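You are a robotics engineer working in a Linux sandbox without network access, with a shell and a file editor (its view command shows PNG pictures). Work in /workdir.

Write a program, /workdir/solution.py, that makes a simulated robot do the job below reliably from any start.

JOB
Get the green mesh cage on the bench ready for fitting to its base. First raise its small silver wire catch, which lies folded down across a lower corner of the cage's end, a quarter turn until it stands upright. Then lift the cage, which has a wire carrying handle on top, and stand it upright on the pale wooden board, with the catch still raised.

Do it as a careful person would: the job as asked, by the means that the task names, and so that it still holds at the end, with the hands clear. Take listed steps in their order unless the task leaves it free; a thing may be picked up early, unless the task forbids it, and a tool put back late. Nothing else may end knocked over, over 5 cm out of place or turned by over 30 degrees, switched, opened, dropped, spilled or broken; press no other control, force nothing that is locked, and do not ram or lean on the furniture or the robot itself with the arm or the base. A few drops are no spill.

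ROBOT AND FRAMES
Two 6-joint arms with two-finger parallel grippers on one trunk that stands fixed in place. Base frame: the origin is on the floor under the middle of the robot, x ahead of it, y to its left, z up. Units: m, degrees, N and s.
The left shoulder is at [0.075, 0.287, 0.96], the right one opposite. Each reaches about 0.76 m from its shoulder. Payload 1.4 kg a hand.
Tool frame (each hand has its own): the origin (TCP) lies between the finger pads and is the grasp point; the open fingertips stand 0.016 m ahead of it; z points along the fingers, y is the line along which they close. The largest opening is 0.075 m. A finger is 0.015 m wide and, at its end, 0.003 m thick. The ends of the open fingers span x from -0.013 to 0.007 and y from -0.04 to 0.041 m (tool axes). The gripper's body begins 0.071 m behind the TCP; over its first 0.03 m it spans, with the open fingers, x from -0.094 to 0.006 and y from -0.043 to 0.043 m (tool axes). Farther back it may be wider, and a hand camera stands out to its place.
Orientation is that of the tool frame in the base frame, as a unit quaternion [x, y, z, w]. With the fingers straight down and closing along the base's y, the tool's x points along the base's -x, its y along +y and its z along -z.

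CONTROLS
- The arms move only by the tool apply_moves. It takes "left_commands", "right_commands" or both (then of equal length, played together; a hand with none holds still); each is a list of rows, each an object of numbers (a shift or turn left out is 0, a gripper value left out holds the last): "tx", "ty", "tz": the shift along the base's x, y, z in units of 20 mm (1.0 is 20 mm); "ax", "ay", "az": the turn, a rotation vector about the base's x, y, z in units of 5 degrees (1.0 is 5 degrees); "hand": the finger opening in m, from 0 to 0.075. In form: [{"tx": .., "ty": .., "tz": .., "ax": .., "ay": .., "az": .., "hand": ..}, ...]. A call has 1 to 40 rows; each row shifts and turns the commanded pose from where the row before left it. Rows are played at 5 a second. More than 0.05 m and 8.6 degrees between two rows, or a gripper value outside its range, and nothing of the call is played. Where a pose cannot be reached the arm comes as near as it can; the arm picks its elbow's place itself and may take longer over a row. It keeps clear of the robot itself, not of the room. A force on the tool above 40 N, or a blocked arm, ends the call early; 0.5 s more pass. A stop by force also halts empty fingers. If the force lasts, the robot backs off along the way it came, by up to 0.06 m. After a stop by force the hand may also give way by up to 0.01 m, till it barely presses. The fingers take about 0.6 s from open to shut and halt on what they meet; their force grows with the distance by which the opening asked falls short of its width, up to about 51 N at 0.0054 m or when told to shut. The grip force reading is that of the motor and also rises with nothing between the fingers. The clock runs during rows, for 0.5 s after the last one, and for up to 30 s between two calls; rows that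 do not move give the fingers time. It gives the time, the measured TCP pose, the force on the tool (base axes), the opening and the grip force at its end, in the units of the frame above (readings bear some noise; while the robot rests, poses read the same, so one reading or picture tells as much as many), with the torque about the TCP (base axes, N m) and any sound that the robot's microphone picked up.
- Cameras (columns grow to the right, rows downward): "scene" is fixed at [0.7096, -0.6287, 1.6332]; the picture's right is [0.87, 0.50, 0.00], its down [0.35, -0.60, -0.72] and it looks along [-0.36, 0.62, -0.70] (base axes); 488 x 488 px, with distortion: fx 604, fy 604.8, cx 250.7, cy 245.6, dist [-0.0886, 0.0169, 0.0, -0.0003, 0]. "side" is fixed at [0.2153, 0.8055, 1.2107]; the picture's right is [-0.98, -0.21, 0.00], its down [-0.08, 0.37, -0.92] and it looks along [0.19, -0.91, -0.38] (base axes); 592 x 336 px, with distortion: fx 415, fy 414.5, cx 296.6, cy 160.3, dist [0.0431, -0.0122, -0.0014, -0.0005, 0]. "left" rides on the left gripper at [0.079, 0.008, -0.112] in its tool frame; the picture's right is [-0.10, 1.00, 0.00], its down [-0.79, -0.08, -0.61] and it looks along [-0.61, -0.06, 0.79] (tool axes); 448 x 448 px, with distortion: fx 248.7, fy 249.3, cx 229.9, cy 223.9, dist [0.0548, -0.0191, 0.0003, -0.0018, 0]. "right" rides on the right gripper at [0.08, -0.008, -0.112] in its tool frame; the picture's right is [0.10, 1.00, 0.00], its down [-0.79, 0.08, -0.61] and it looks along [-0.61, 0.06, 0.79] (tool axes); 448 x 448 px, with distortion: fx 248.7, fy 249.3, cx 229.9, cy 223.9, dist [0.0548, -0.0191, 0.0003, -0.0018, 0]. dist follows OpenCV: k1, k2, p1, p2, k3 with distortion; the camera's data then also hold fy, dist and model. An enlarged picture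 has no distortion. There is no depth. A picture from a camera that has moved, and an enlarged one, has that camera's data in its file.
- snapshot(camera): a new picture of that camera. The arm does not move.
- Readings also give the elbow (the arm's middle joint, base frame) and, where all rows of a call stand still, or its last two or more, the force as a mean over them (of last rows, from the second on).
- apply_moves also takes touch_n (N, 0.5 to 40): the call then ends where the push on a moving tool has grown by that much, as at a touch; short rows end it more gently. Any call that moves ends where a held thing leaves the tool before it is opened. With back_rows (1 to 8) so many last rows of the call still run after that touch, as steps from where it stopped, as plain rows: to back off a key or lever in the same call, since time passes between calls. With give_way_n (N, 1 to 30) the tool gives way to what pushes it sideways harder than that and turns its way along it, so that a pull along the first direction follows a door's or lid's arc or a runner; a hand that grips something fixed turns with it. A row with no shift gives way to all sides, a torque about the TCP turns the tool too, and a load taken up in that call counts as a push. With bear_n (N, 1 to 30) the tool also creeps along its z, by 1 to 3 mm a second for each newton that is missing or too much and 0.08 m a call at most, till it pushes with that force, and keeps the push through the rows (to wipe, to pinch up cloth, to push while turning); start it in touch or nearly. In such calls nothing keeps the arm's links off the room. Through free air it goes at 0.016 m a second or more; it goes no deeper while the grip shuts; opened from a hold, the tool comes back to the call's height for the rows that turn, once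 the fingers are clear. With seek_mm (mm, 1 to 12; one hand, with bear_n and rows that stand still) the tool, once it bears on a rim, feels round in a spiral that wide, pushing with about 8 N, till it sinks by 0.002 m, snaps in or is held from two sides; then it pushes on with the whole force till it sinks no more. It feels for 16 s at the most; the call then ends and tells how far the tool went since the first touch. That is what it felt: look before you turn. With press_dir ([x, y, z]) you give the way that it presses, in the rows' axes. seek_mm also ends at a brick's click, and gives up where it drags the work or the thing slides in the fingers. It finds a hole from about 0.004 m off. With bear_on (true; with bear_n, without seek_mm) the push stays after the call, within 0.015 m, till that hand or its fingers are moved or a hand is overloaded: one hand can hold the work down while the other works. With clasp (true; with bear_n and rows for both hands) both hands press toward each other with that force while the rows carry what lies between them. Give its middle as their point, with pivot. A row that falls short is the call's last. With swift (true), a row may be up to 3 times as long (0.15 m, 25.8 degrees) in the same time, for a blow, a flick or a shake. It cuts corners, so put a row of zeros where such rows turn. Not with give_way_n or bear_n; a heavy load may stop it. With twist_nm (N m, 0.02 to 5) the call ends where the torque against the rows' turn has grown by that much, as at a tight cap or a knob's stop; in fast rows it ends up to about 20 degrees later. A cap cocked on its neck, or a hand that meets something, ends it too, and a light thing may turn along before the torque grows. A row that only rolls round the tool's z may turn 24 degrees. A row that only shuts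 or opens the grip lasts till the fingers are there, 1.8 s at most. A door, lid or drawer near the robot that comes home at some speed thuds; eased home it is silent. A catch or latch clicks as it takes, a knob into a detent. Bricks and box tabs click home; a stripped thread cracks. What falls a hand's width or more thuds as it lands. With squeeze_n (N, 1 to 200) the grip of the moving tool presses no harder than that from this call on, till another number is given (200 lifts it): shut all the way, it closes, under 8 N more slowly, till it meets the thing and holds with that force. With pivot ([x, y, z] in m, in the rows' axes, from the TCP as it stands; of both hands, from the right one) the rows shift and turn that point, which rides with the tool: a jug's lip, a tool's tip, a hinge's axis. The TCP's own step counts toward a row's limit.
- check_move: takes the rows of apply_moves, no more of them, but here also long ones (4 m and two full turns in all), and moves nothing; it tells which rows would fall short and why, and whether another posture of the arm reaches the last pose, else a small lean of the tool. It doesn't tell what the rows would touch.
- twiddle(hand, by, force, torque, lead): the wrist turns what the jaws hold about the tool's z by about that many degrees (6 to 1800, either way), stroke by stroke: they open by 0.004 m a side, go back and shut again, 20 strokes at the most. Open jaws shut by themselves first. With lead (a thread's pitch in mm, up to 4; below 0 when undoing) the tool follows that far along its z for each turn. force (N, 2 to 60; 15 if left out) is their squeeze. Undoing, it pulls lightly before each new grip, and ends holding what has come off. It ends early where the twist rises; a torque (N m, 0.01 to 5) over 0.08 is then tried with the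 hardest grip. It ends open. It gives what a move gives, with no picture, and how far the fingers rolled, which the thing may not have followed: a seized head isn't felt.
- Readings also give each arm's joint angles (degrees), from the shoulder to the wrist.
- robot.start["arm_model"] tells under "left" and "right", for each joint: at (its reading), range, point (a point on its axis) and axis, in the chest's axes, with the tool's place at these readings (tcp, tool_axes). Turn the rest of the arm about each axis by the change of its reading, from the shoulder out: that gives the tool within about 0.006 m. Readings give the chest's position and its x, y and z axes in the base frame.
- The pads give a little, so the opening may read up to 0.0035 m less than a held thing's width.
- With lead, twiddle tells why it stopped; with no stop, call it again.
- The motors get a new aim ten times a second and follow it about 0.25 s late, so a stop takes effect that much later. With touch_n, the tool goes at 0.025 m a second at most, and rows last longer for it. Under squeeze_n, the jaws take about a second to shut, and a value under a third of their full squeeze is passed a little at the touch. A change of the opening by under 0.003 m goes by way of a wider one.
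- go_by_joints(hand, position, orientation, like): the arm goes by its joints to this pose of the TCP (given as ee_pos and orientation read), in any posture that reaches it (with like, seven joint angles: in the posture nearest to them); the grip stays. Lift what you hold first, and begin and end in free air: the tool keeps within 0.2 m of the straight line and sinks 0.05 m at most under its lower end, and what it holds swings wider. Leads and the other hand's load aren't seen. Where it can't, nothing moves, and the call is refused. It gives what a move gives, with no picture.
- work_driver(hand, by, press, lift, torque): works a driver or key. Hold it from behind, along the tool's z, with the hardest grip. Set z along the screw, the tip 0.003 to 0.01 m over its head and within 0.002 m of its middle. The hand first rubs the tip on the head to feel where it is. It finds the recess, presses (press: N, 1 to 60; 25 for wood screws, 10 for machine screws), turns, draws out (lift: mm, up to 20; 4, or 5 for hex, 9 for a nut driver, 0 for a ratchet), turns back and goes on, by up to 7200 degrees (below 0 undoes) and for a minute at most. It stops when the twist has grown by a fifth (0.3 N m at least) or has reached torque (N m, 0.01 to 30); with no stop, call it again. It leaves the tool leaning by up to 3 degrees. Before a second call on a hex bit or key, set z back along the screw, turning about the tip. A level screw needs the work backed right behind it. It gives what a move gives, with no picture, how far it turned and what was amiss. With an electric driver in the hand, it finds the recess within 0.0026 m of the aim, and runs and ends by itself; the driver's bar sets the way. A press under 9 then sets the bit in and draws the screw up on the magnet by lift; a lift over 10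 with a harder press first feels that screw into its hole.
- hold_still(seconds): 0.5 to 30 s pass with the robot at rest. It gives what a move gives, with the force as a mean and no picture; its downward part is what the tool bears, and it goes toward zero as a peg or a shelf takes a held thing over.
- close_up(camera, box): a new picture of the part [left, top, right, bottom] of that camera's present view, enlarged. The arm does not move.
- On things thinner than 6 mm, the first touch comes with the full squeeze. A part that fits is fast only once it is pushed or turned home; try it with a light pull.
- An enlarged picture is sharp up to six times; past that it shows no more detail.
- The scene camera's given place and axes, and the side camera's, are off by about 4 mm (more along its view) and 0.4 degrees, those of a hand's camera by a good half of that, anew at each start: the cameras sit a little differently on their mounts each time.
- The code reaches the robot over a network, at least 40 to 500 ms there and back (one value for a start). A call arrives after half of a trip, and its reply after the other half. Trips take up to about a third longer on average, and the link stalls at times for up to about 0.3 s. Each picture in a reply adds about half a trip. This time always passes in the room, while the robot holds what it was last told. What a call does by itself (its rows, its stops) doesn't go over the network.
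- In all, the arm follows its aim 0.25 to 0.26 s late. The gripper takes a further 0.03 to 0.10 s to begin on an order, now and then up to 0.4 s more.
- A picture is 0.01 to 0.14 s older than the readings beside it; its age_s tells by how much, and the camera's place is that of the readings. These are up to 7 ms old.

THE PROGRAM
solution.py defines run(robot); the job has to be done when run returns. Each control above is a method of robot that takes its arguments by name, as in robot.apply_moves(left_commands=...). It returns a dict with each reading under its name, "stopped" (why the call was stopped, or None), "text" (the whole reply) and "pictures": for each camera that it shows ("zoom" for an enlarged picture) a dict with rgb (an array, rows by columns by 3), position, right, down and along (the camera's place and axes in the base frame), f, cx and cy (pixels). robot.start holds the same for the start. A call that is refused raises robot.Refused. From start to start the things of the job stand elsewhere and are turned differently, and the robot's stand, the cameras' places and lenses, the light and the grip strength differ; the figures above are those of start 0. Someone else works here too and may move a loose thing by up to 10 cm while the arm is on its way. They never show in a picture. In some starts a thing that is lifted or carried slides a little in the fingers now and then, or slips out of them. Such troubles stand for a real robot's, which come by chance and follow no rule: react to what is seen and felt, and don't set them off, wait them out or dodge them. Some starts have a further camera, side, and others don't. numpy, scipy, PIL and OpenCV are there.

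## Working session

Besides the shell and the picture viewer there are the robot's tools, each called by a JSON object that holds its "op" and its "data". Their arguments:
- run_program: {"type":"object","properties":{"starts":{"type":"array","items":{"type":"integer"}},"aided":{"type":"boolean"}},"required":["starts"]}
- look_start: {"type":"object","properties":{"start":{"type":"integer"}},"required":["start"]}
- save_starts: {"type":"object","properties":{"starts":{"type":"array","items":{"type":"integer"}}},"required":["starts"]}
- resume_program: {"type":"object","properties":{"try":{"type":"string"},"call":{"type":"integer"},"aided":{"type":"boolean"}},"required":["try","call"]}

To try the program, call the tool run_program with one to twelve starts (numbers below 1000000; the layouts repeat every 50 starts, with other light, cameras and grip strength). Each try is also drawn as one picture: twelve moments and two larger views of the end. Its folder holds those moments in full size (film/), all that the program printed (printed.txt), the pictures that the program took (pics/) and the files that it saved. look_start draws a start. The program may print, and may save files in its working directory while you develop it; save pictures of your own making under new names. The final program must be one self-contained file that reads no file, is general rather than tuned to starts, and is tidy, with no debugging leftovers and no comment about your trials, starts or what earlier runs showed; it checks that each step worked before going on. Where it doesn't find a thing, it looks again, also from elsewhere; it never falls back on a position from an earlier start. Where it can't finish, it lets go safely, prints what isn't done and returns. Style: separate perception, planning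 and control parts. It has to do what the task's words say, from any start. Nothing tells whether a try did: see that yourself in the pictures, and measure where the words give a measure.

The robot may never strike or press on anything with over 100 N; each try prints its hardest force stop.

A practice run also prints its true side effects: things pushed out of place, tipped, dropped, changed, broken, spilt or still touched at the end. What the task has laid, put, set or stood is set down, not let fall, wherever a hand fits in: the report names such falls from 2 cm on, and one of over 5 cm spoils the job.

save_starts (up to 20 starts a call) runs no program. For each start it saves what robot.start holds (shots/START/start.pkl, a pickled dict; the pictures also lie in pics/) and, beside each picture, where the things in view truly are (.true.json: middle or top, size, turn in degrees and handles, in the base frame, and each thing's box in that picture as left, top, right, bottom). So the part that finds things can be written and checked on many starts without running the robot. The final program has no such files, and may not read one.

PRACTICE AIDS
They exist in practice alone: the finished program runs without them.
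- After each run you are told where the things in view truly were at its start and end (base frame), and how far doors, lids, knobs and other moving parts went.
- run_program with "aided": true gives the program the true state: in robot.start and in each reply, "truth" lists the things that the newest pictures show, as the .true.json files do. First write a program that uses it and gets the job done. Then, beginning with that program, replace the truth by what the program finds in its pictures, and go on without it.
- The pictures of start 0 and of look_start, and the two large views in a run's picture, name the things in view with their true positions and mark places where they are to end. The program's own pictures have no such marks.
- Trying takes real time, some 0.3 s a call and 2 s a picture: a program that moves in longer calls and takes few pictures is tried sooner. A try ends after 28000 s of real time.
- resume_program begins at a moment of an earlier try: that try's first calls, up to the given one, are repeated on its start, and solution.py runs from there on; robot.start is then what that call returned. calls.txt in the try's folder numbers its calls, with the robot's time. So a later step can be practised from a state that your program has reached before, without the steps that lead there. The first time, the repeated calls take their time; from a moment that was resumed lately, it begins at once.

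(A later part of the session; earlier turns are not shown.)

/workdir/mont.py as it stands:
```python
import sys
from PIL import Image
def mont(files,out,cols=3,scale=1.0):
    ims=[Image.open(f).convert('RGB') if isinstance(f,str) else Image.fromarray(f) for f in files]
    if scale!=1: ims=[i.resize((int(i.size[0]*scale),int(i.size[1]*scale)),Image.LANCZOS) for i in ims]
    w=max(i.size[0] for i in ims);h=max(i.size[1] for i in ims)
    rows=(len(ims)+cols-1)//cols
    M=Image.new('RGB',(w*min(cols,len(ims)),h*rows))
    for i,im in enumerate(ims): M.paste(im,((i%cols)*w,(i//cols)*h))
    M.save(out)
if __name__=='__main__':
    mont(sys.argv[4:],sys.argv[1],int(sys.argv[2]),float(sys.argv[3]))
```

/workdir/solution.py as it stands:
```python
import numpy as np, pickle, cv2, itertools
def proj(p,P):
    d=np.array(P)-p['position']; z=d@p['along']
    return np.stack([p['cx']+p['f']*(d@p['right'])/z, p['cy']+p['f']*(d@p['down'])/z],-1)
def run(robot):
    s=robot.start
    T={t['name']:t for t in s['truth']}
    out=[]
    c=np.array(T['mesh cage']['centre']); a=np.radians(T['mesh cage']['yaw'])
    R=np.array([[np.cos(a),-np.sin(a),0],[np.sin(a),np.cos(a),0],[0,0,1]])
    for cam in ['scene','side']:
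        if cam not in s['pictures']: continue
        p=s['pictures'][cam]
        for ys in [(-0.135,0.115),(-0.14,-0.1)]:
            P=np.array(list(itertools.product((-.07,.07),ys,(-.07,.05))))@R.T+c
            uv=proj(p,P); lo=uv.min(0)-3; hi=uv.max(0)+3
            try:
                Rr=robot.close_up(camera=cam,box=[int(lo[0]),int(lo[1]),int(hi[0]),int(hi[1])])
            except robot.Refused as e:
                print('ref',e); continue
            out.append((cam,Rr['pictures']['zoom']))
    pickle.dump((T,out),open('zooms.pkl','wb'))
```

View /workdir/pics/a.png

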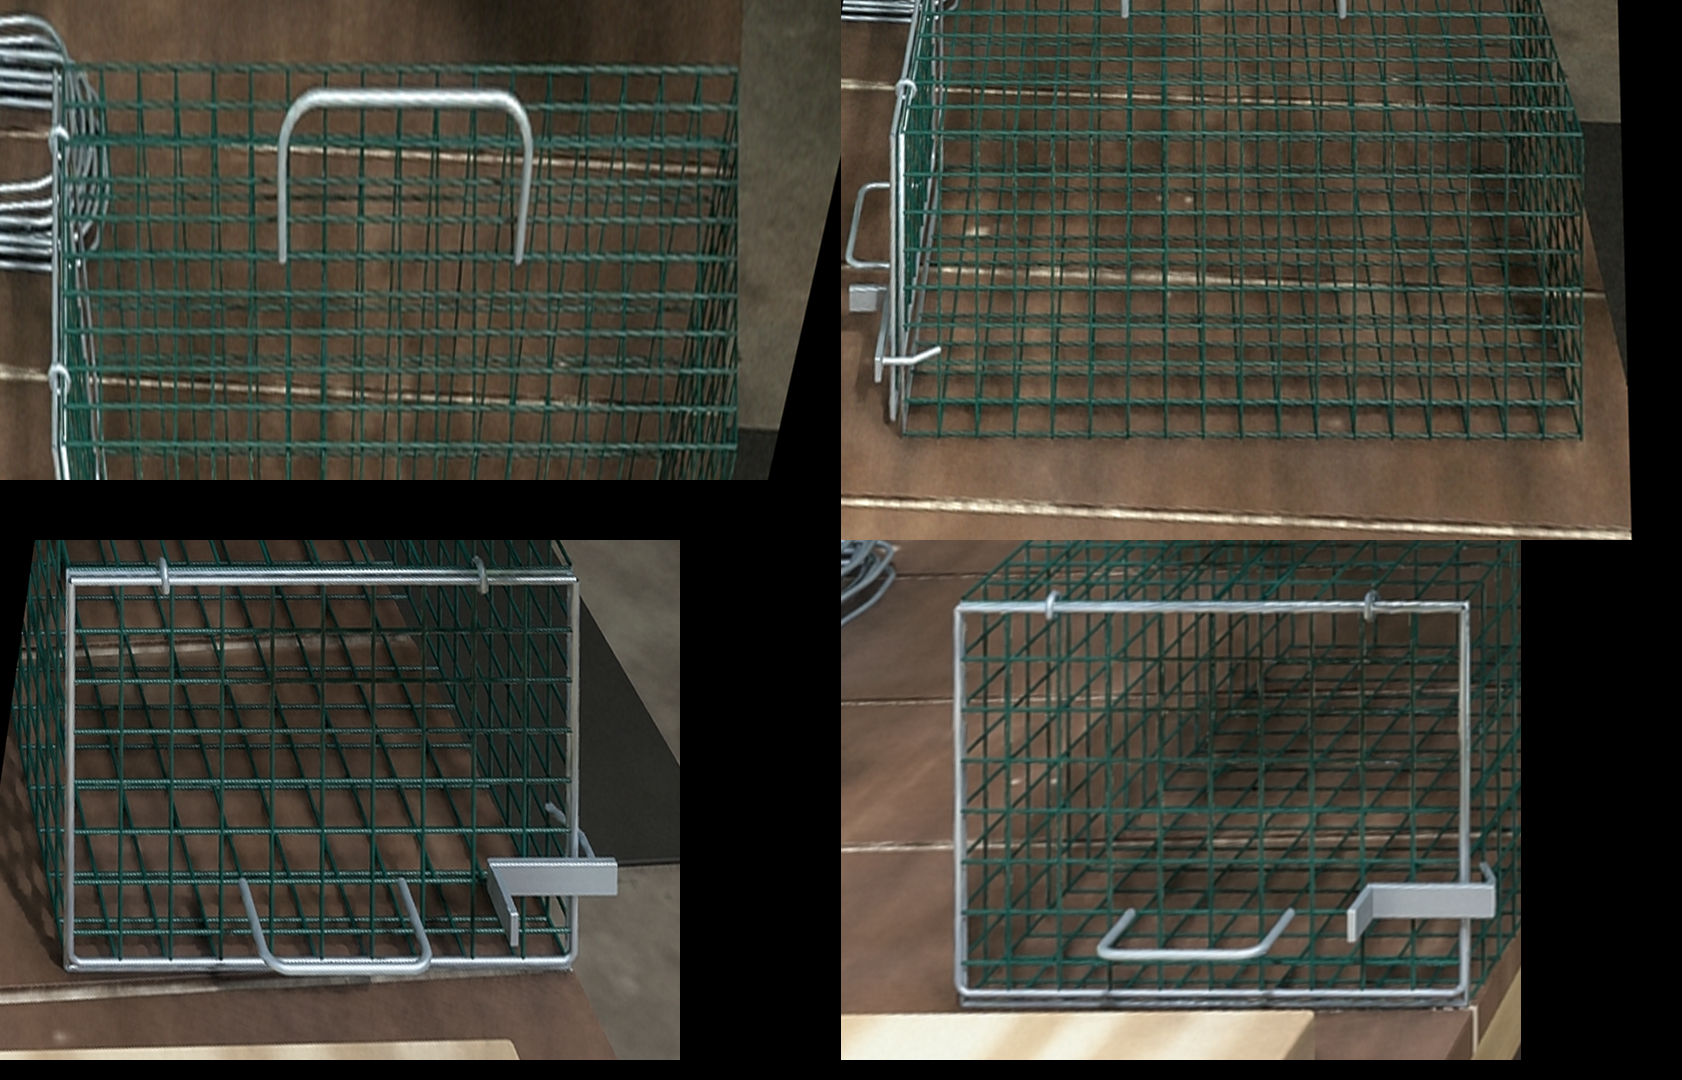

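```bash
cd /workdir && mkdir -p dev && cat > dev/fit0.py <<'EOF'
import numpy as np, pickle, cv2, sys, itertools
sys.path.insert(0,'/workdir')
from scipy.spatial.transform import Rotation as Rot
from scipy.optimize import minimize
from mont import mont
def proj(p,P):
    d=np.array(P)-p['position']; z=d@p['along']
    return np.stack([p['cx']+p['f']*(d@p['right'])/z, p['cy']+p['f']*(d@p['down'])/z],-1)
def faces(W=.0625,L=.1125,z0=.0007,H=.1,yf=-.1155):
    xs=np.linspace(-W,W,11); ys=np.linspace(-L,L,19); zs=z0+np.linspace(0,H,9)
    F={}
    for n,z in (('top',zs[-1]),('bot',zs[0])):
        F[n+'_y']=[((x,-L,z),(x,L,z)) for x in xs]; F[n+'_x']=[((-W,y,z),(W,y,z)) for y in ys[1:]]
    for n,x in (('px',W),('nx',-W)):
        F[n+'_y']=[((x,-L,z),(x,L,z)) for z in zs[1:-1]]; F[n+'_z']=[((x,y,zs[0]),(x,y,zs[-1])) for y in ys[1:]]
    for n,y in (('back',L),('flap',yf)):
        F[n+'_x']=[((-W,y,z),(W,y,z)) for z in zs[1:-1]]; F[n+'_z']=[((x,y,zs[0]),(x,y,zs[-1])) for x in xs[1:-1]]
    return F
def samp(segs,step):
    P=[];D=[]
    for a,b in segs:
        a=np.array(a);b=np.array(b);n=max(1,round(np.linalg.norm(b-a)/step))
        t=(np.arange(n)+.5)/n
        P.append(a+t[:,None]*(b-a)); D.append(np.tile((b-a)/np.linalg.norm(b-a),(n,1)))
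    return np.vstack(P),np.vstack(D)
def hess(p,s):
    I=np.log(p['rgb'].astype(np.float32)+12)
    f=1.0*I[...,1]-1.5*I[...,0]
    g=cv2.GaussianBlur(f,(0,0),s)
    H=-np.dstack([cv2.Sobel(g,-1,2,0),cv2.Sobel(g,-1,1,1),cv2.Sobel(g,-1,0,2)])
    m=np.sqrt(H[...,0]**2+2*H[...,1]**2+H[...,2]**2)
    return H/(m+cv2.GaussianBlur(m,(0,0),10)+np.median(m))[...,None]
def look(H,uv):
    from scipy.ndimage import map_coordinates as mc
    return np.stack([mc(H[...,k],[uv[:,1],uv[:,0]],order=1) for k in range(3)],-1)
def score(p,H,P,D,x):
    R=Rot.from_rotvec(x[3:]).as_matrix()
    Q=P@R.T+x[:3]; uv=proj(p,Q); t=proj(p,Q+1e-3*D@R.T)-uv; t/=np.linalg.norm(t,axis=1)[:,None]
    h=look(H,uv)
    return (h[:,0]*t[:,1]**2-2*h[:,1]*t[:,0]*t[:,1]+h[:,2]*t[:,0]**2).mean()
if __name__=='__main__':
    F=faces(); P,D=samp(sum(F.values(),[]),.0125); P2,D2=samp(sum(F.values(),[]),.0125/3)
    res=[]
    for st in (4,7,10,16):
        T,out=pickle.load(open(f'runs/003_start{st}/zooms.pkl','rb'))
        for k,(cam,p) in enumerate(out):
            c=np.array(T['mesh cage']['handles'][0]); c[2]=0.8; a=np.radians(T['mesh cage']['yaw'])
            sc=p['f']/np.linalg.norm(c-p['position'])*1e-3
            H=hess(p,1.2*sc)
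            if k%2==0:
                cand=[np.r_[c+[dx,dy,0],0,0,a+da] for dx in np.arange(-.016,.0161,.0015) for dy in np.arange(-.024,.0241,.0015) for da in (0,)]
                x0=max(cand,key=lambda x:score(p,H,P,D,x))
            else: x0=x
            def mk(d): return np.r_[x0[:3]+d[:3]*1e-3,(Rot.from_rotvec(d[3:]*1e-2)*Rot.from_rotvec(x0[3:])).as_rotvec()]
            r=minimize(lambda d:-score(p,H,P2,D2,mk(d)),np.zeros(6),method='BFGS',options=dict(eps=2e-2,maxiter=50),jac='3-point')
            H=hess(p,max(.8,.6*sc))
            r=minimize(lambda d:-score(p,H,P2,D2,mk(d)),r.x,method='Powell')
            x=mk(r.x)
            print(st,k,cam,round(sc,2),round(-r.fun,3),np.round((x[:3]-c)*1e3,1),np.round((Rot.from_rotvec(x[3:])*Rot.from_rotvec([0,0,-a])).as_rotvec(degrees=True),2))
            res.append((p,H,x))
    pickle.dump(res,open('dev/fits.pkl','wb'))
    for n,segs in F.items():
        Pf,Df=samp(segs,.0125/3); ax=[i for i in range(3) if abs(Df[0,i])<.5]
        def f(d):
            o=np.zeros(3);o[ax]=d*1e-3
            return -np.mean([score(p,H,Pf+o,Df,x) for p,H,x in res])
        r=minimize(f,np.zeros(2),method='Nelder-Mead',options=dict(initial_simplex=[[0,0],[.5,0],[0,.5]],xatol=.02))
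        print(n,ax,np.round(r.x,2),round(-r.fun,3))
EOF
time python3 dev/fit0.py
```

```text
4 0 scene 1.63 0.164 [7.3 4.6 3.3] [-0.91 -0.05  0.36]
4 1 scene 2.57 0.1 [7.2 4.7 3.4] [-1.09 -0.07  0.35]
4 2 side 1.44 0.27 [-11.2  13.8   7.3] [-0.03  0.1  -0.09]
4 3 side 1.94 0.249 [-11.4  14.3   7.4] [ 0.    0.1  -0.11]
7 0 scene 1.59 0.366 [6.7 3.8 7.6] [-0.2  -0.1  -0.14]
7 1 scene 2.36 0.142 [6.6 4.1 7.6] [-0.18 -0.12 -0.13]
10 0 scene 1.46 0.279 [ 9.8 28.1 17.2] [ 0.06 -0.13  0.39]
10 1 scene 2.33 0.1 [ 9.8 28.2 17.2] [ 0.06 -0.14  0.39]
10 2 side 1.26 0.105 [ 10.1 -12.2   0.4] [-0.02 -0.37  0.28]
10 3 side 1.55 0.092 [ 10.3 -12.4   0.1] [-0.28 -0.49  0.25]
16 0 scene 1.57 0.393 [ 2.8 13.4  5.3] [ 0.21 -0.08 -0.04]
16 1 scene 2.49 0.212 [ 2.6 13.4  5.2] [ 0.14 -0.14 -0.09]
16 2 side 1.59 0.229 [-2.  18.8  5.8] [ 0.08 -0.33 -0.06]
16 3 side 1.99 0.233 [-2.1 19.1  6. ] [ 0.12 -0.37 -0.06]
top_y [0, 2] [0.09 0.69] 0.191
top_x [1, 2] [-0.02  0.09] 0.156
bot_y [0, 2] [-0.07  0.32] 0.252
bot_x [1, 2] [-0.04 -0.  ] 0.258
px_y [0, 2] [ 0.09 -0.63] 0.226
px_z [0, 1] [-0.02 -0.01] 0.332
nx_y [0, 2] [ 0.15 -0.48] 0.216
nx_z [0, 1] [0.08 0.03] 0.233
back_x [1, 2] [-0.05 -0.35] 0.116
back_z [0, 1] [-0.08  0.1 ] 0.177
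flap_x [1, 2] [ 0.3  -0.54] 0.218
flap_z [0, 1] [-0.05  0.09] 0.3
real	0m47.:00s
user	0m45.409s
sys	0m0.407s
```

```bash
cd /workdir && cat > dev/ov0.py <<'EOF'
from fit0 import *
res=pickle.load(open('dev/fits.pkl','rb'))
ims=[]
W,L=.0625,.1125
box=[(a,b) for a,b in itertools.combinations(list(itertools.product((-W,W),(-L,L),(.0007,.1007))),2) if sum(i!=j for i,j in zip(a,b))==1]
box+=[((0,-.04,.135),(0,.04,.135))]
for i in (0,2,4,6,8,10):
    p,H,x=res[i]
    im=p['rgb'].copy(); R=Rot.from_rotvec(x[3:]).as_matrix()
    for a,b in box:
        uv=proj(p,np.array([a,b])@R.T+x[:3])
        cv2.line(im,tuple((uv[0]*16).astype(int)),tuple((uv[1]*16).astype(int)),(255,0,255),1,cv2.LINE_AA,4)
    ims.append(im)
mont(ims,'pics/a.png',3)
EOF
python3 dev/ov0.py
```

```text
(no output)
```

View /workdir/pics/a.png

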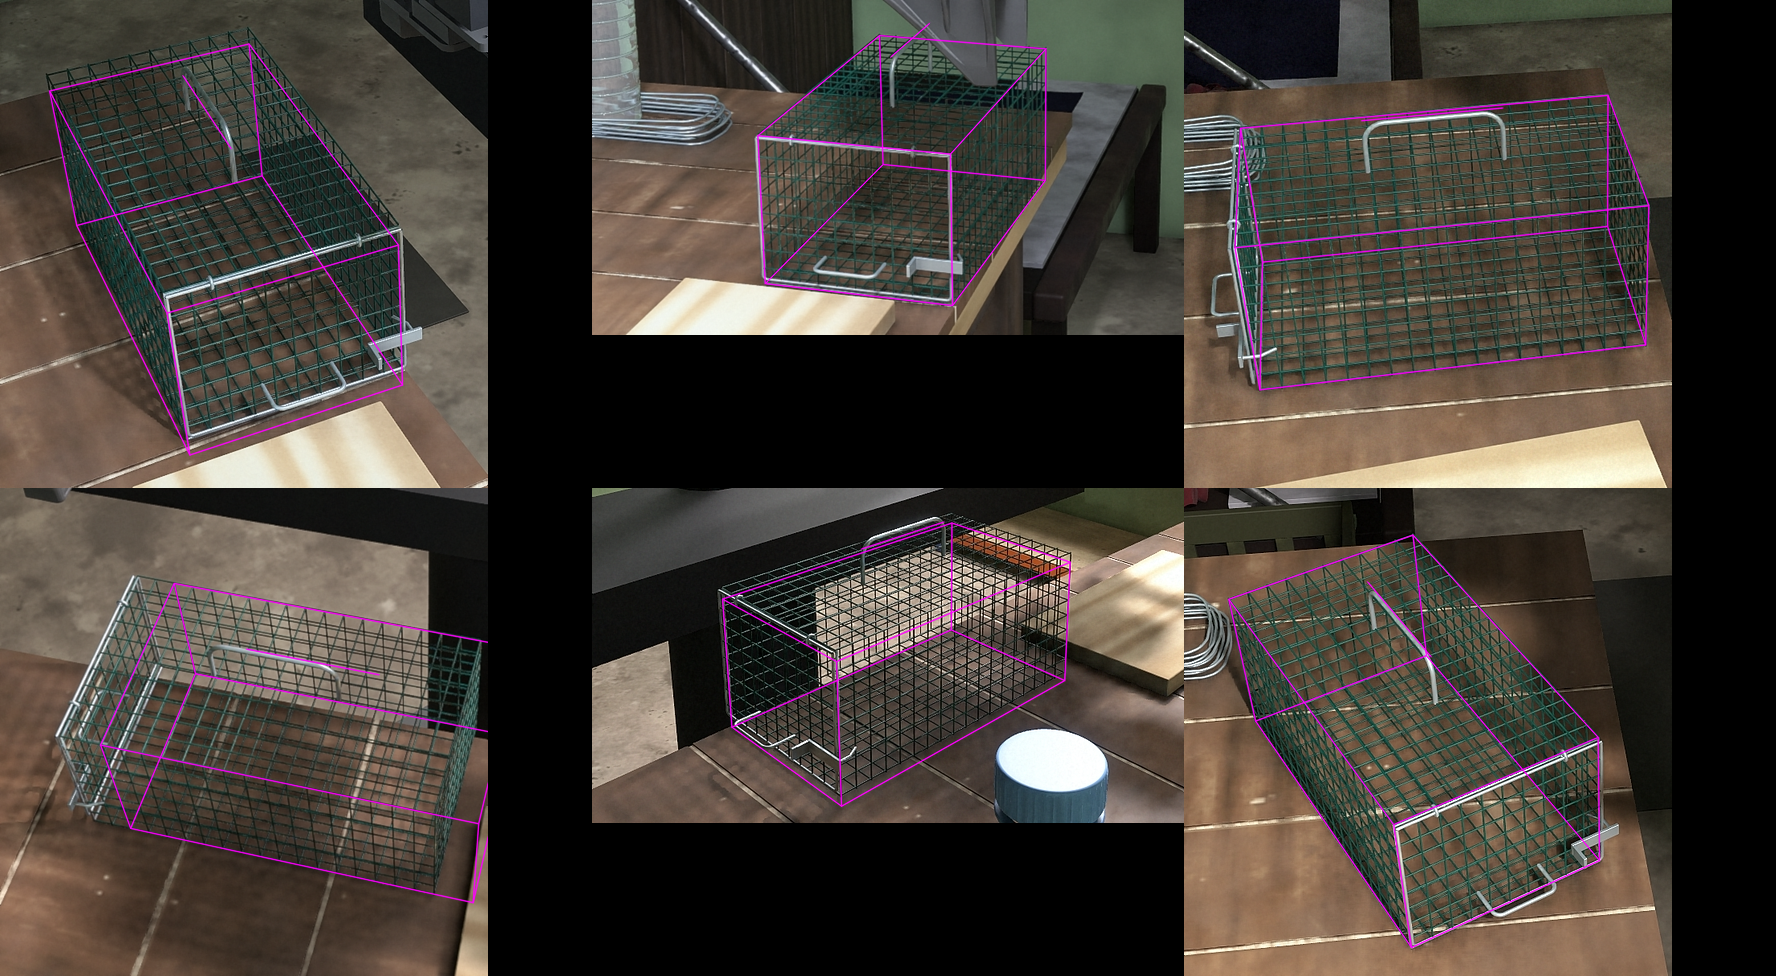

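```bash
cd /workdir && mkdir -p src && cat > src/00_head.py <<'EOF'
"""Raise the catch of the mesh cage, then stand the cage on the wooden board."""
import itertools

import cv2
import numpy as np
from scipy import ndimage
from scipy.optimize import least_squares
from scipy.spatial.transform import Rotation

# ======================================================================================
# Geometry: poses are 4 x 4 matrices; lengths in metres, angles in degrees
# ======================================================================================

X, Y, Z = np.eye(3)


def unit(v):
    v = np.asarray(v, float)
    return v / (np.linalg.norm(v, axis=-1, keepdims=True) + 1e-12)


def turn(rotvec):
    return Rotation.from_rotvec(np.asarray(rotvec, float), degrees=True).as_matrix()


def rotvec_of(matrix):
    return Rotation.from_matrix(matrix).as_rotvec(degrees=True)


def pose(rotation=np.eye(3), position=(0.0, 0.0, 0.0)):
    out = np.eye(4)
    out[:3, :3], out[:3, 3] = rotation, position
    return out


def level_pose(x, y, z, yaw):
    return pose(turn(Z * yaw), (x, y, z))


def inverse(p):
    return pose(p[:3, :3].T, -p[:3, :3].T @ p[:3, 3])


def apply(p, points):
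    return np.asarray(points) @ p[:3, :3].T + p[:3, 3]


def shifted(p, by):
    return pose(p[:3, :3], p[:3, 3] + by)


def yaw_of(p):
    return np.degrees(np.arctan2(p[1, 0] - p[0, 1], p[0, 0] + p[1, 1]))


def tilt_of(p):
    return np.degrees(np.arccos(np.clip(p[2, 2], -1, 1)))


def wrap(angle, period=360.0):
    return (angle + period / 2) % period - period / 2


def gap(a, b):
    """The shift and the turn that lead from pose a to pose b."""
    return b[:3, 3] - a[:3, 3], rotvec_of(b[:3, :3] @ a[:3, :3].T)


def distance(a, b):
    shift, rotvec = gap(a, b)
    return np.linalg.norm(shift), np.linalg.norm(rotvec)


def blend(a, b, share):
    shift, rotvec = gap(a, b)
    return pose(turn(rotvec * share) @ a[:3, :3], a[:3, 3] + shift * share)


def between(a, b, step, step_turn):
    """Evenly spaced poses after a, up to and with b."""
    length, angle = distance(a, b)
    count = max(1, int(np.ceil(max(length / step, angle / step_turn))))
    return [blend(a, b, (i + 1) / count) for i in range(count)]

EOF
cat > src/30_arm.py <<'EOF'

class ArmModel:
    """Closed-form kinematics of one arm: swivel, three pitch joints, wrist yaw and roll."""

    def __init__(self, start, side):
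        model = start["arm_model"][side]
        joints = [0, 1, 3, 4, 5, 6]
        chest = np.array(start["chest position"], float)
        point = np.array(model["point"])[joints] + chest
        axis = np.array(model["axis"])[joints]
        at = np.array(model["at"])[joints]
        self.limits = np.array(model["range"])[joints]
        self.mirror = np.sign(axis[0, 2])
        self.base = np.array([point[0, 0], point[0, 1], point[1, 2]])
        self.offset = np.linalg.norm(point[1] - self.base)
        self.upper = np.linalg.norm(point[2] - point[1])
        self.fore = np.linalg.norm(point[3] - point[2])
        outward = unit(point[1] - self.base)
        forearm = point[3] - point[2]
        self.bend = np.degrees(np.arctan2(forearm @ outward, forearm[2])) - at[1] - at[2]
        wrist = point[5] + axis[5] * ((point[4] - point[5]) @ axis[5])
        self.link = np.linalg.norm(wrist - point[3])
        tool = Rotation.from_quat(start[side + "_orientation"]).as_matrix()
        self.wrist_in_tool = tool.T @ (wrist - chest - np.array(model["tcp"]))

    def solve(self, tool):
        """Joint angles and the chain shoulder, elbow, pitch joint, wrist; None if out of reach."""
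        wrist = apply(tool, self.wrist_in_tool)
        outward = unit((wrist - self.base) * [1, 1, 0])
        across = np.array([-outward[1], outward[0], 0.0])
        ahead = tool[:3, 2]
        link = unit(ahead - across * (ahead @ across))
        shoulder = self.base + self.offset * outward
        pitch_joint = wrist - self.link * link
        span = pitch_joint - shoulder
        cosine = (span @ span - self.upper ** 2 - self.fore ** 2) / (2 * self.upper * self.fore)
        if abs(cosine) >= 1:
            return None
        fold = np.arccos(cosine)
        lean = (np.arctan2(span @ outward, span[2])
                - np.arctan2(self.fore * np.sin(fold), self.upper + self.fore * cosine))
        under = outward * link[2] - Z * (link @ outward)
        swivel, lean_deg, fold_deg, pitch, yaw, roll = np.degrees([
            np.arctan2(outward[1], outward[0]), lean, fold,
            np.arctan2(link @ outward, link[2]) % (2 * np.pi), np.arcsin(ahead @ across),
            np.arctan2(-under @ tool[:3, 1], under @ tool[:3, 0])])
        elbow_angle = fold_deg - self.bend
        angles = np.array([self.mirror * swivel, lean_deg, elbow_angle,
                           pitch - lean_deg - elbow_angle, 90 - self.mirror * yaw,
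                           self.mirror * roll])
        elbow = shoulder + self.upper * (np.sin(lean) * outward + np.cos(lean) * Z)
        return angles, np.array([shoulder, elbow, pitch_joint, wrist])

    def slack(self, tool):
        """Degrees left to the nearest joint limit or to the stretched arm; below 0 out of reach."""
        solution = self.solve(tool)
        if solution is None:
            return -90.0
        angles = solution[0]
        return min((angles - self.limits[:, 0]).min(), (self.limits[:, 1] - angles).min(),
                   0.5 * (angles[2] + self.bend - 10))

EOF
cat > dev/logwrap.py <<'EOF'

# ---- dev only ----
import pickle as _pickle
_inner_run = run
class _Log:
    def __init__(s, robot):
        s._r = robot; s.start = robot.start; s.Refused = robot.Refused; s.log = [('start', {}, robot.start)]
    def __getattr__(s, name):
        f = getattr(s._r, name)
        def g(**k):
            r = f(**k); s.log.append((name, k, {a: b for a, b in dict(r).items()})); return r
        return g
def run(robot):
    L = _Log(robot)
    try: _inner_run(L)
    finally: _pickle.dump(L.log, open('log.pkl', 'wb'))
EOF
cat > dev/exp1.py <<'EOF'
class Mv:
    def __init__(s, robot, side):
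        s.r=robot; s.side=side; s.last=robot.start; s.cmd=s.read(); s.m=ArmModel(robot.start,side)
    def read(s):
        return pose(Rotation.from_quat(s.last[s.side+'_orientation']).as_matrix(), s.last[s.side+'_ee_pos'])
    def go(s, T, hand=None, step=.03, st=8, extra=0, **k):
        P=between(s.cmd,T,step,st); P+=[T]*extra
        while P:
            rows=[]
            for p in P[:40]:
                d,a=gap(s.cmd,p); s.cmd=p
                rows.append(dict(zip(['tx','ty','tz','ax','ay','az'],map(float,np.r_[d/.02,a/5]))))
                if hand is not None: rows[-1]['hand']=hand
            P=P[40:]
            s.last=s.r.apply_moves(**{s.side+'_commands':rows},**k)
        d,a=gap(s.cmd,s.read())
        print('t',s.last['time_s'],'err',np.round(d*1e3,1),np.round(a,1),'F',s.last[s.side+'_force'],s.last['stopped'],list(s.last['pictures']))
        return s.last
def toolR(phi,psi,rho):
    z=np.array([np.sin(np.radians(psi))*np.cos(np.radians(phi)),np.cos(np.radians(psi))*np.cos(np.radians(phi)),-np.sin(np.radians(phi))])
    x=unit(np.cross(z,Z))
    return turn(z*rho)@np.column_stack([x,np.cross(z,x),z])
def truecage(tr):
    T={t['name']:t for t in tr}
    h=T['mesh cage']['handles'][0]
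    return level_pose(h[0],h[1],h[2]-.135,T['mesh cage']['yaw'])
EOF
cat > dev/run1.py <<'EOF'
def run(robot):
    C=truecage(robot.start['truth'])
    m=Mv(robot,'right')
    print(m.m.solve(m.read())[0], robot.start['right_joint angles'])
    R=toolR(40,-10,0)
    tip=np.array([.042,-.127,.03])
    T=lambda back,R=R: C@pose(R,tip-R[:,2]*(.016+back))
    for back in (.14,.08,.04,.02):
        print(back,np.round(m.m.solve(T(back))[0],1))
        r=m.go(T(back),hand=0.0)
        if back==.14: print(r['text'])
        for _ in range(2): m.go(T(back))
        robot.snapshot(camera='right')
    robot.snapshot(camera='scene')
    for d in [(0,0,.003),(0,0,.006),(0,0,.009),(0,0,.012),(0,0,.009),(0,0,.006),(0,0,.003),(0,0,0),(0,-.003,0),(0,-.006,0),(0,-.009,0),(0,-.006,0),(0,-.003,0),(0,0,0),(-.003,0,0),(-.006,0,0),(-.009,0,0),(-.006,0,0),(-.003,0,0),(0,0,0)]:
        print(d,end=' ')
        m.go(shifted(T(.02),d))
        robot.snapshot(camera='right')
EOF
cat src/00_head.py src/30_arm.py dev/exp1.py dev/run1.py dev/logwrap.py > solution.py
python3 -c "
from solution import *
import pickle
s=pickle.load(open('shots/0/start.pkl','rb'))
for side in ('left','right'):
    m=ArmModel(s,side); print(vars(m)); T=pose(Rotation.from_quat(s[side+'_orientation']).as_matrix(), s[side+'_ee_pos']); print(m.solve(T)[0].round(1), s[side+'_joint angles'])
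"
```

```text
{'limits': array([[-148.,  173.],
       [ -88.,  118.],
       [   2.,  175.],
       [ -88.,   88.],
       [   2.,  178.],
       [-118.,  118.]]), 'mirror': np.float64(-1.0), 'base': array([0.06  , 0.2999, 0.9602]), 'offset': np.float64(0.020032224040280714), 'upper': np.float64(0.26402045375311367), 'fore': np.float64(0.25219861220871137), 'bend': np.float64(-13.75405560210335), 'link': np.float64(0.0740357832317388), 'wrist_in_tool': array([-4.41218905e-02, -4.41216852e-05, -1.66273290e-01])}
[42.3 13.6 81.  85.1 89.6 42. ] [42.2, 13.6, 0.0, 80.9, 85.2, 89.6, 42.0]
{'limits': array([[-148.,  173.],
       [ -88.,  118.],
       [   2.,  175.],
       [ -88.,   88.],
       [   2.,  178.],
       [-118.,  118.]]), 'mirror': np.float64(1.0), 'base': array([ 0.06  , -0.3001,  0.9602]), 'offset': np.float64(0.020000999975001262), 'upper': np.float64(0.26396958158090866), 'fore': np.float64(0.2522817076206676), 'bend': np.float64(-13.767461223057282), 'link': np.float64(0.07406186543628107), 'wrist_in_tool': array([-4.40832618e-02,  7.26714600e-05, -1.66257629e-01])}
[-40.5   4.3  92.   83.3  90.3 -40.5] [-40.5, 4.4, 0.0, 92.0, 83.3, 90.3, -40.6]
```

{"op": "run_program", "data": {"starts": [0], "aided": true}}

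```text
start 0: the program ran to its end; ended at 32 s after 57 calls; force stops 0; side effects: none; picture: runs/004_start0/film.png
truly, at the start (base frame, m): green cage catch middle [0.431, -0.165, 0.83], turned to -0.0 degrees (shut 0.0, open 90.0); mesh cage middle [0.539, -0.091, 0.869], turned -77.0 degrees; cage base board middle [0.479, 0.251, 0.807], turned -89.0 degrees; green cage flap middle [0.425, -0.113, 0.852], turned to -0.0 degrees (shut 0.0, open 230.0)
truly, at the end (base frame, m): green cage catch middle [0.431, -0.165, 0.83], turned to -0.0 degrees (shut 0.0, open 90.0); mesh cage middle [0.539, -0.091, 0.869], turned -77.0 degrees; cage base board middle [0.479, 0.251, 0.807], turned -89.0 degrees; green cage flap middle [0.425, -0.113, 0.852], turned to -0.0 degrees (shut 0.0, open 230.0); wire frame middle [0.763, -0.331, 0.808], turned -92.0 degrees; wire frame middle [0.763, -0.327, 0.801], turned -91.0 degrees; wire frame middle [0.767, -0.33, 0.812], turned -92.0 degrees; wire frame middle [0.768, -0.332, 0.805], turned -91.0 degrees; wire frame middle [0.77, -0.32, 0.803], turned -84.0 degrees; wire frame middle [0.771, -0.327, 0.81], turned -84.0 degrees; wire frame middle [0.773, -0.322, 0.814], turned -84.0 degrees; wire frame middle [0.775, -0.328, 0.807], turned -84.0 degrees; water bottle middle [0.739, -0.331, 0.899], turned -70.0 degrees; bottle cap middle [0.739, -0.331, 0.995], turned -70.0 degrees; bent wire middle [0.821, -0.005, 0.805], turned -83.0 degrees
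truly, parts that move: green cage catch turns from 0 (shut) to 90 (open) degrees: -0 at the start, -0 to -0 on the way, -0 at the end; green cage flap turns from 0 (shut) to 230 (open) degrees: -0 at the start, -0 to -0 on the way, -0 at the end
15.3 160.9 -15.2  97.5 -83.6]
t 6.5 err [-5.  -2.5 -3.1] [-0.2  0.2 -0.2] F [-4.0, -0.1, -2.0] None []
t 7.4 err [-4.7 -2.8 -2.9] [-0.2  0.2 -0.2] F [-3.4, -1.0, -0.9] None []
t 8.2 err [-4.7 -2.7 -2.8] [-0.2  0.1 -0.3] F [-3.1, -1.1, 0.0] None []
0.04 [ 31.5  -0.2 157.7 -27.2  96.5 -84.5]
t 9.2 err [-3.5 -2.2  0.3] [-0.  -0.1 -0.3] F [-3.2, -2.1, -0.5] None []
t 10.0 err [-3.4 -2.3  0.3] [-0.  -0.1 -0.3] F [-3.1, -1.2, 0.1] None []
t 10.8 err [-3.4 -2.3  0.3] [-0.  -0.1 -0.3] F [-3.2, -1.0, 1.4] None []
0.02 [ 31.    6.7 155.3 -31.7  96.1 -84.8]
t 11.7 err [-3.3 -2.2  0.3] [-0.2  0.1 -0.3] F [-4.6, -1.8, 2.8] None []
t 12.5 err [-3.3 -2.3  0.2] [-0.   0.2 -0.3] F [-3.6, -1.2, 1.7] None []
t 13.3 err [-3.2 -2.3  0.3] [-0.   0.2 -0.3] F [-2.4, -0.3, 1.9] None []
(0, 0, 0.003) t 14.4 err [-2.9 -2.2 -2. ] [-0.2  0.3 -0.3] F [-1.1, -0.3, -2.2] None []
(0, 0, 0.006) t 15.4 err [-3.6 -2.4 -4.5] [-0.3  0.4 -0.3] F [-0.3, -0.2, -3.3] None []
(0, 0, 0.009) t 16.3 err [-3.3 -1.7 -3.9] [-0.3  0.5 -0.1] F [1.0, 1.0, -2.1] None []
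(0, 0, 0.012) t 17.2 err [-2.2 -1.  -4.3] [-0.3  0.5 -0.1] F [-0.2, -0.6, -2.7] None []
(0, 0, 0.009) t 18.1 err [-1.7 -0.6 -1. ] [-0.2  0.2 -0.2] F [-0.9, -0.2, 3.4] None []
(0, 0, 0.006) t 19.0 err [-0.  -0.6  1.5] [ 0.1 -0.1 -0.1] F [-0.9, 1.3, 4.5] None []
(0, 0, 0.003) t 19.9 err [ 0.6 -0.1  1.9] [ 0.1 -0.2 -0.3] F [0.9, 1.3, 2.0] None []
(0, 0, 0) t 20.8 err [ 0.1 -0.1  2.1] [ 0.  -0.2 -0.2] F [0.3, 0.5, 3.4] None []
(0, -0.003, 0) t 21.6 err [-0.5 -0.2 -0. ] [-0.  -0.1 -0.3] F [-0.3, 0.8, 2.3] None []
(0, -0.006, 0) t 22.6 err [-0.5 -0.1 -0.9] [-0.1  0.1 -0.3] F [1.6, 2.2, -0.1] None []
(0, -0.009, 0) t 23.5 err [-0.7 -0.3 -2.1] [-0.2  0.3 -0.4] F [1.2, 1.4, -0.6] None []
(0, -0.006, 0) t 24.4 err [-1.1 -1.7 -2.1] [-0.2  0.2 -0.2] F [-0.2, 0.0, 1.6] None []
(0, -0.003, 0) t 25.3 err [-2.1 -2.9 -2.3] [-0.3  0.2  0. ] F [-2.2, -2.6, 1.1] None []
(0, 0, 0) t 26.2 err [-3.  -2.7 -2.1] [-0.2  0.3  0.1] F [-2.9, -3.6, 0.7] None []
(-0.003, 0, 0) t 27.1 err [-0.7 -0.7 -1.7] [-0.2  0.1  0.1] F [0.5, -0.3, 0.0] None []
(-0.006, 0, 0) t 28.0 err [ 1.   0.3 -1.9] [-0.2  0.3  0.1] F [3.6, 0.7, -1.0] None []
(-0.009, 0, 0) t 28.9 err [-0.6 -0.6 -2.6] [-0.3  0.4  0. ] F [3.5, 1.3, -1.0] None []
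(-0.006, 0, 0) t 29.8 err [-3.3 -1.  -2.8] [-0.3  0.4  0. ] F [-0.4, -1.1, -0.3] None []
(-0.003, 0, 0) t 30.7 err [-4.3 -1.6 -1.6] [-0.2  0.2 -0.2] F [-3.8, 0.0, 1.4] None []
(0, 0, 0) t 31.6 err [-3.  -1.  -0.4] [ 0.  -0.  -0.3] F [-2.3, -0.3, 0.8] None []
```

```bash
cd /workdir; cat runs/004_start0/printed.txt; ls runs/004_start0/pics | wc -l
```

```text
[-40.52588933   4.31962473  92.02785815  83.26757139  90.27394563
 -40.5268096 ] [-40.5, 4.4, 0.0, 92.0, 83.3, 90.3, -40.6]
0.14 [ 35.9 -38.9 161.2   8.4  99.8 -81.6]
t 3.6 err [ 0.6 -0.9  2.5] [ 0.1 -0.2 -0.6] F [0.5, -0.8, 2.3] None []
time_s: 3.6
left_ee_pos: [0.2613, 0.0755, 1.0169]
left_orientation: [0.002, 1.0, -0.005, 0.0]
left_force: [-0.7, 0.2, 0.4]
left_moment: [-0.01, -0.04, -0.01]
left_opening: 0.0749
left_grip_force: 0.0
left_joint angles: [42.2, 13.6, 0.0, 80.9, 85.2, 89.6, 42.0]
left_elbow: [0.1209, 0.245, 1.2171]
right_ee_pos: [0.3163, -0.2041, 0.9328]
right_orientation: [0.752, -0.504, 0.236, -0.353]
right_force: [0.5, -0.8, 2.3]
right_moment: [0.0, 0.06, -0.07]
right_opening: 0.0
right_grip_force: 38.2
right_joint angles: [35.9, -39.1, 0.0, 160.8, 8.8, 100.3, -81.3]
right_elbow: [-0.0589, -0.3862, 1.1648]
right joints allow a turn about the tool's z of: [220.0, -30.0]
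chest position: [-0.0, -0.0001, 0.9602]
chest axes: [[1.0, 0.0, 0.0], [0.0, 1.0, 0.0], [0.0, 0.0, 1.0]]
t 4.4 err [ 0.6 -0.6  2.1] [ 0.  -0.1 -0.6] F [0.5, -1.0, 1.6] None []
t 5.2 err [ 0.6 -0.6  2. ] [ 0.  -0.1 -0.6] F [-0.6, -0.8, 2.1] None []
0.08 [ 32.9 -15.3 160.9 -15.2  97.5 -83.6]
t 6.5 err [-5.  -2.5 -3.1] [-0.2  0.2 -0.2] F [-4.0, -0.1, -2.0] None []
t 7.4 err [-4.7 -2.8 -2.9] [-0.2  0.2 -0.2] F [-3.4, -1.0, -0.9] None []
t 8.2 err [-4.7 -2.7 -2.8] [-0.2  0.1 -0.3] F [-3.1, -1.1, 0.0] None []
0.04 [ 31.5  -0.2 157.7 -27.2  96.5 -84.5]
t 9.2 err [-3.5 -2.2  0.3] [-0.  -0.1 -0.3] F [-3.2, -2.1, -0.5] None []
t 10.0 err [-3.4 -2.3  0.3] [-0.  -0.1 -0.3] F [-3.1, -1.2, 0.1] None []
t 10.8 err [-3.4 -2.3  0.3] [-0.  -0.1 -0.3] F [-3.2, -1.0, 1.4] None []
0.02 [ 31.    6.7 155.3 -31.7  96.1 -84.8]
t 11.7 err [-3.3 -2.2  0.3] [-0.2  0.1 -0.3] F [-4.6, -1.8, 2.8] None []
t 12.5 err [-3.3 -2.3  0.2] [-0.   0.2 -0.3] F [-3.6, -1.2, 1.7] None []
t 13.3 err [-3.2 -2.3  0.3] [-0.   0.2 -0.3] F [-2.4, -0.3, 1.9] None []
(0, 0, 0.003) t 14.4 err [-2.9 -2.2 -2. ] [-0.2  0.3 -0.3] F [-1.1, -0.3, -2.2] None []
(0, 0, 0.006) t 15.4 err [-3.6 -2.4 -4.5] [-0.3  0.4 -0.3] F [-0.3, -0.2, -3.3] None []
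(0, 0, 0.009) t 16.3 err [-3.3 -1.7 -3.9] [-0.3  0.5 -0.1] F [1.0, 1.0, -2.1] None []
(0, 0, 0.012) t 17.2 err [-2.2 -1.  -4.3] [-0.3  0.5 -0.1] F [-0.2, -0.6, -2.7] None []
(0, 0, 0.009) t 18.1 err [-1.7 -0.6 -1. ] [-0.2  0.2 -0.2] F [-0.9, -0.2, 3.4] None []
(0, 0, 0.006) t 19.0 err [-0.  -0.6  1.5] [ 0.1 -0.1 -0.1] F [-0.9, 1.3, 4.5] None []
(0, 0, 0.003) t 19.9 err [ 0.6 -0.1  1.9] [ 0.1 -0.2 -0.3] F [0.9, 1.3, 2.0] None []
(0, 0, 0) t 20.8 err [ 0.1 -0.1  2.1] [ 0.  -0.2 -0.2] F [0.3, 0.5, 3.4] None []
(0, -0.003, 0) t 21.6 err [-0.5 -0.2 -0. ] [-0.  -0.1 -0.3] F [-0.3, 0.8, 2.3] None []
(0, -0.006, 0) t 22.6 err [-0.5 -0.1 -0.9] [-0.1  0.1 -0.3] F [1.6, 2.2, -0.1] None []
(0, -0.009, 0) t 23.5 err [-0.7 -0.3 -2.1] [-0.2  0.3 -0.4] F [1.2, 1.4, -0.6] None []
(0, -0.006, 0) t 24.4 err [-1.1 -1.7 -2.1] [-0.2  0.2 -0.2] F [-0.2, 0.0, 1.6] None []
(0, -0.003, 0) t 25.3 err [-2.1 -2.9 -2.3] [-0.3  0.2  0. ] F [-2.2, -2.6, 1.1] None []
(0, 0, 0) t 26.2 err [-3.  -2.7 -2.1] [-0.2  0.3  0.1] F [-2.9, -3.6, 0.7] None []
(-0.003, 0, 0) t 27.1 err [-0.7 -0.7 -1.7] [-0.2  0.1  0.1] F [0.5, -0.3, 0.0] None []
(-0.006, 0, 0) t 28.0 err [ 1.   0.3 -1.9] [-0.2  0.3  0.1] F [3.6, 0.7, -1.0] None []
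(-0.009, 0, 0) t 28.9 err [-0.6 -0.6 -2.6] [-0.3  0.4  0. ] F [3.5, 1.3, -1.0] None []
(-0.006, 0, 0) t 29.8 err [-3.3 -1.  -2.8] [-0.3  0.4  0. ] F [-0.4, -1.1, -0.3] None []
(-0.003, 0, 0) t 30.7 err [-4.3 -1.6 -1.6] [-0.2  0.2 -0.2] F [-3.8, 0.0, 1.4] None []
(0, 0, 0) t 31.6 err [-3.  -1.  -0.4] [ 0.  -0.  -0.3] F [-2.3, -0.3, 0.8] None []
58
```

```bash
cd /workdir && python3 mont.py pics/a.png 3 1.2 $(ls runs/004_start0/pics/*.png | sed -n 5,10p)
```

```text
(no output)
```

View /workdir/pics/a.png

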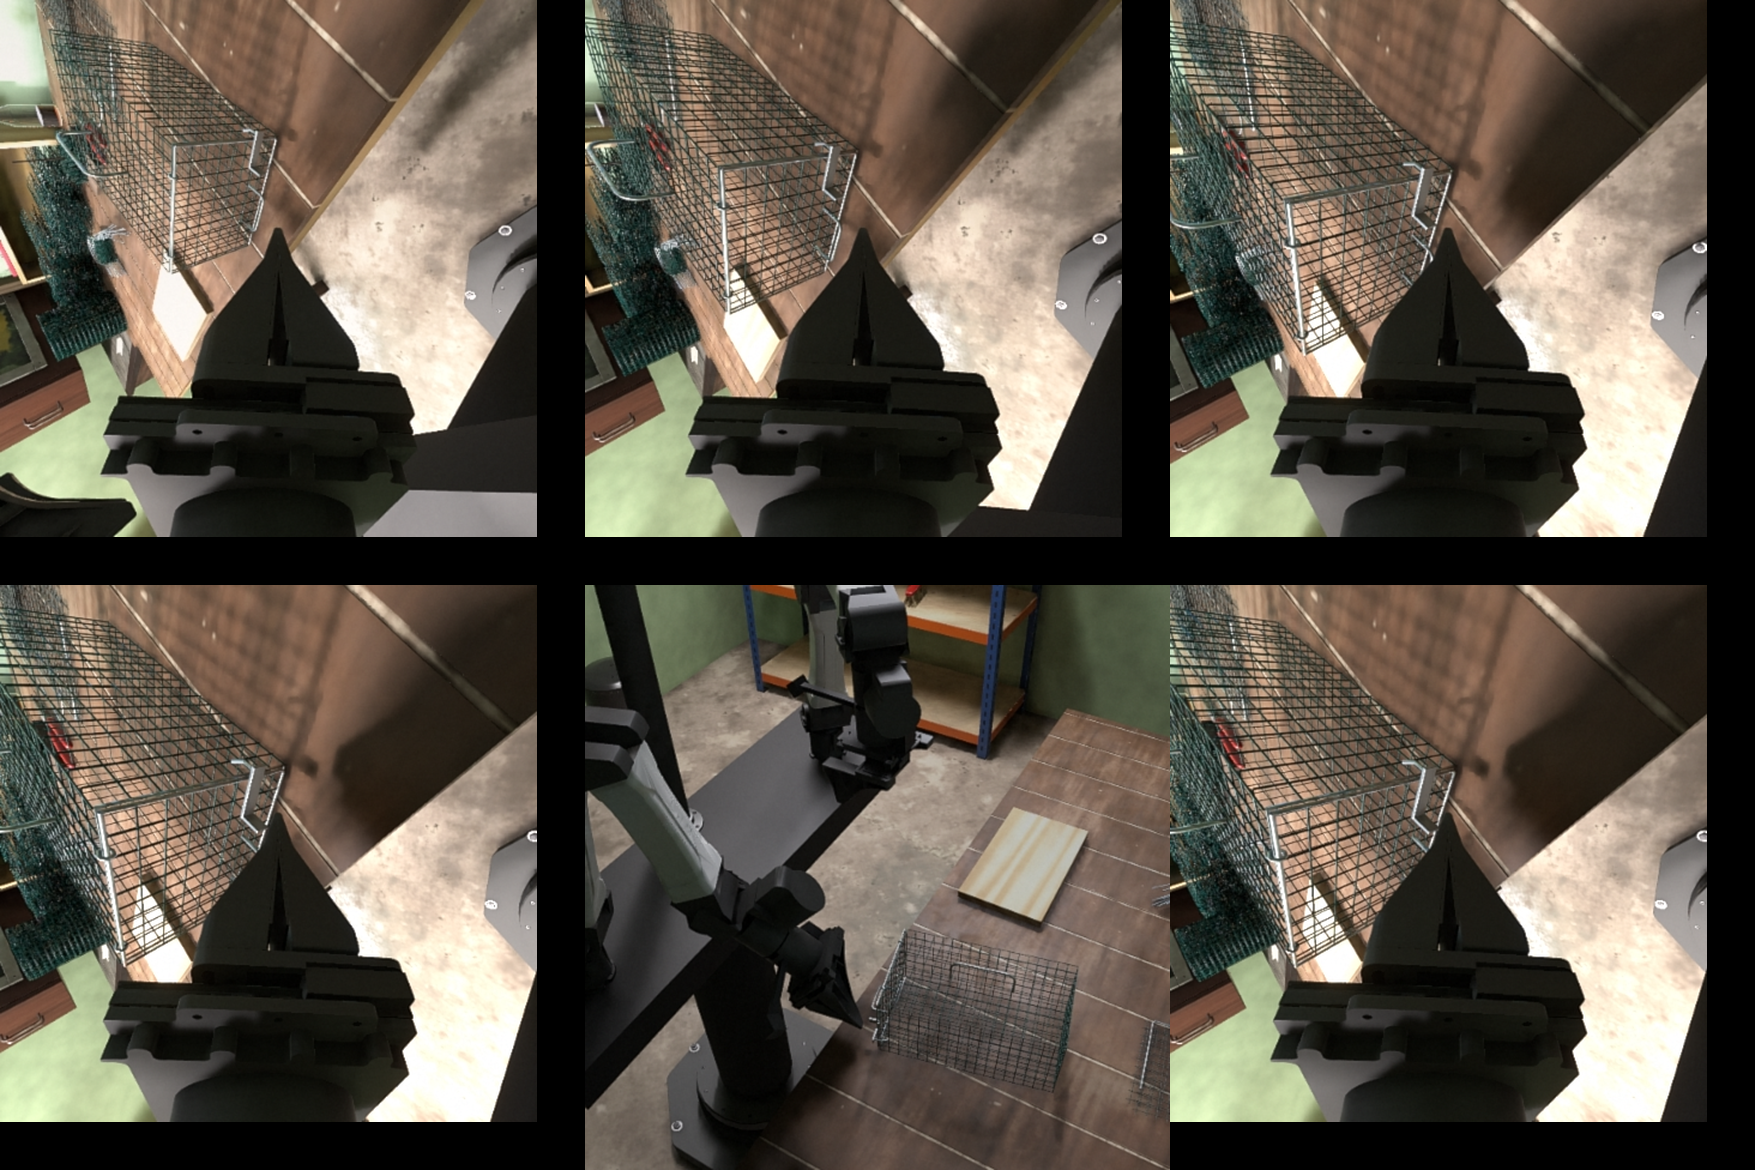

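```bash
cd /workdir
cat > dev/he0.py <<'EOF'
import sys; sys.path.insert(0,'/workdir')
from solution import *
from mont import mont
import pickle
ims=[]
for st in range(20):
    s=pickle.load(open(f'shots/{st}/start.pkl','rb'))
    for side in ('right',):
        p=s['pictures'][side]
        T=pose(Rotation.from_quat(s[side+'_orientation']).as_matrix(), s[side+'_ee_pos'])
        C=inverse(T)@pose(np.column_stack([p['right'],p['down'],p['along']]),p['position'])
        if st<10: print(st,C[:3,3].round(4),C[:3,0].round(2),C[:3,2].round(2),p['f'],p['cx'],p['cy'],p['dist'][:2],p['rgb'].shape)
        if st<8: ims.append(p['rgb'])
mont(ims,'pics/a.png',4)
EOF
python3 dev/he0.py
```

```text
0 [ 0.0804 -0.0083 -0.1108] [0.1 1.  0. ] [-0.61  0.06  0.79] 248.7 229.9 223.9 [ 0.0548 -0.0191] (448, 448, 3)
1 [ 0.0789 -0.0067 -0.1105] [ 0.1  1.  -0. ] [-0.61  0.06  0.79] 248.7 229.9 223.9 [ 0.0548 -0.0191] (448, 448, 3)
2 [ 0.0794 -0.0091 -0.1111] [0.1 1.  0. ] [-0.61  0.06  0.79] 248.7 229.9 223.9 [ 0.0548 -0.0191] (448, 448, 3)
3 [ 0.0788 -0.0088 -0.1109] [0.1 1.  0. ] [-0.61  0.06  0.79] 248.7 229.9 223.9 [ 0.0548 -0.0191] (448, 448, 3)
4 [ 0.0808 -0.0075 -0.1109] [0.1 1.  0. ] [-0.61  0.06  0.79] 248.7 229.9 223.9 [ 0.0548 -0.0191] (448, 448, 3)
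5 [ 0.0805 -0.0081 -0.1112] [ 0.1  1.  -0. ] [-0.61  0.06  0.79] 248.7 229.9 223.9 [ 0.0548 -0.0191] (448, 448, 3)
6 [ 0.0792 -0.009  -0.1109] [ 0.1  1.  -0. ] [-0.61  0.06  0.79] 248.7 229.9 223.9 [ 0.0548 -0.0191] (448, 448, 3)
7 [ 0.0806 -0.0082 -0.1112] [0.1 1.  0. ] [-0.61  0.06  0.79] 248.7 229.9 223.9 [ 0.0548 -0.0191] (448, 448, 3)
8 [ 0.0795 -0.0088 -0.1114] [0.1 1.  0. ] [-0.61  0.06  0.79] 248.7 229.9 223.9 [ 0.0548 -0.0191] (448, 448, 3)
9 [ 0.0807 -0.0087 -0.1108] [0.1 1.  0. ] [-0.61  0.06  0.79] 248.7 229.9 223.9 [ 0.0548 -0.0191] (448, 448, 3)
```

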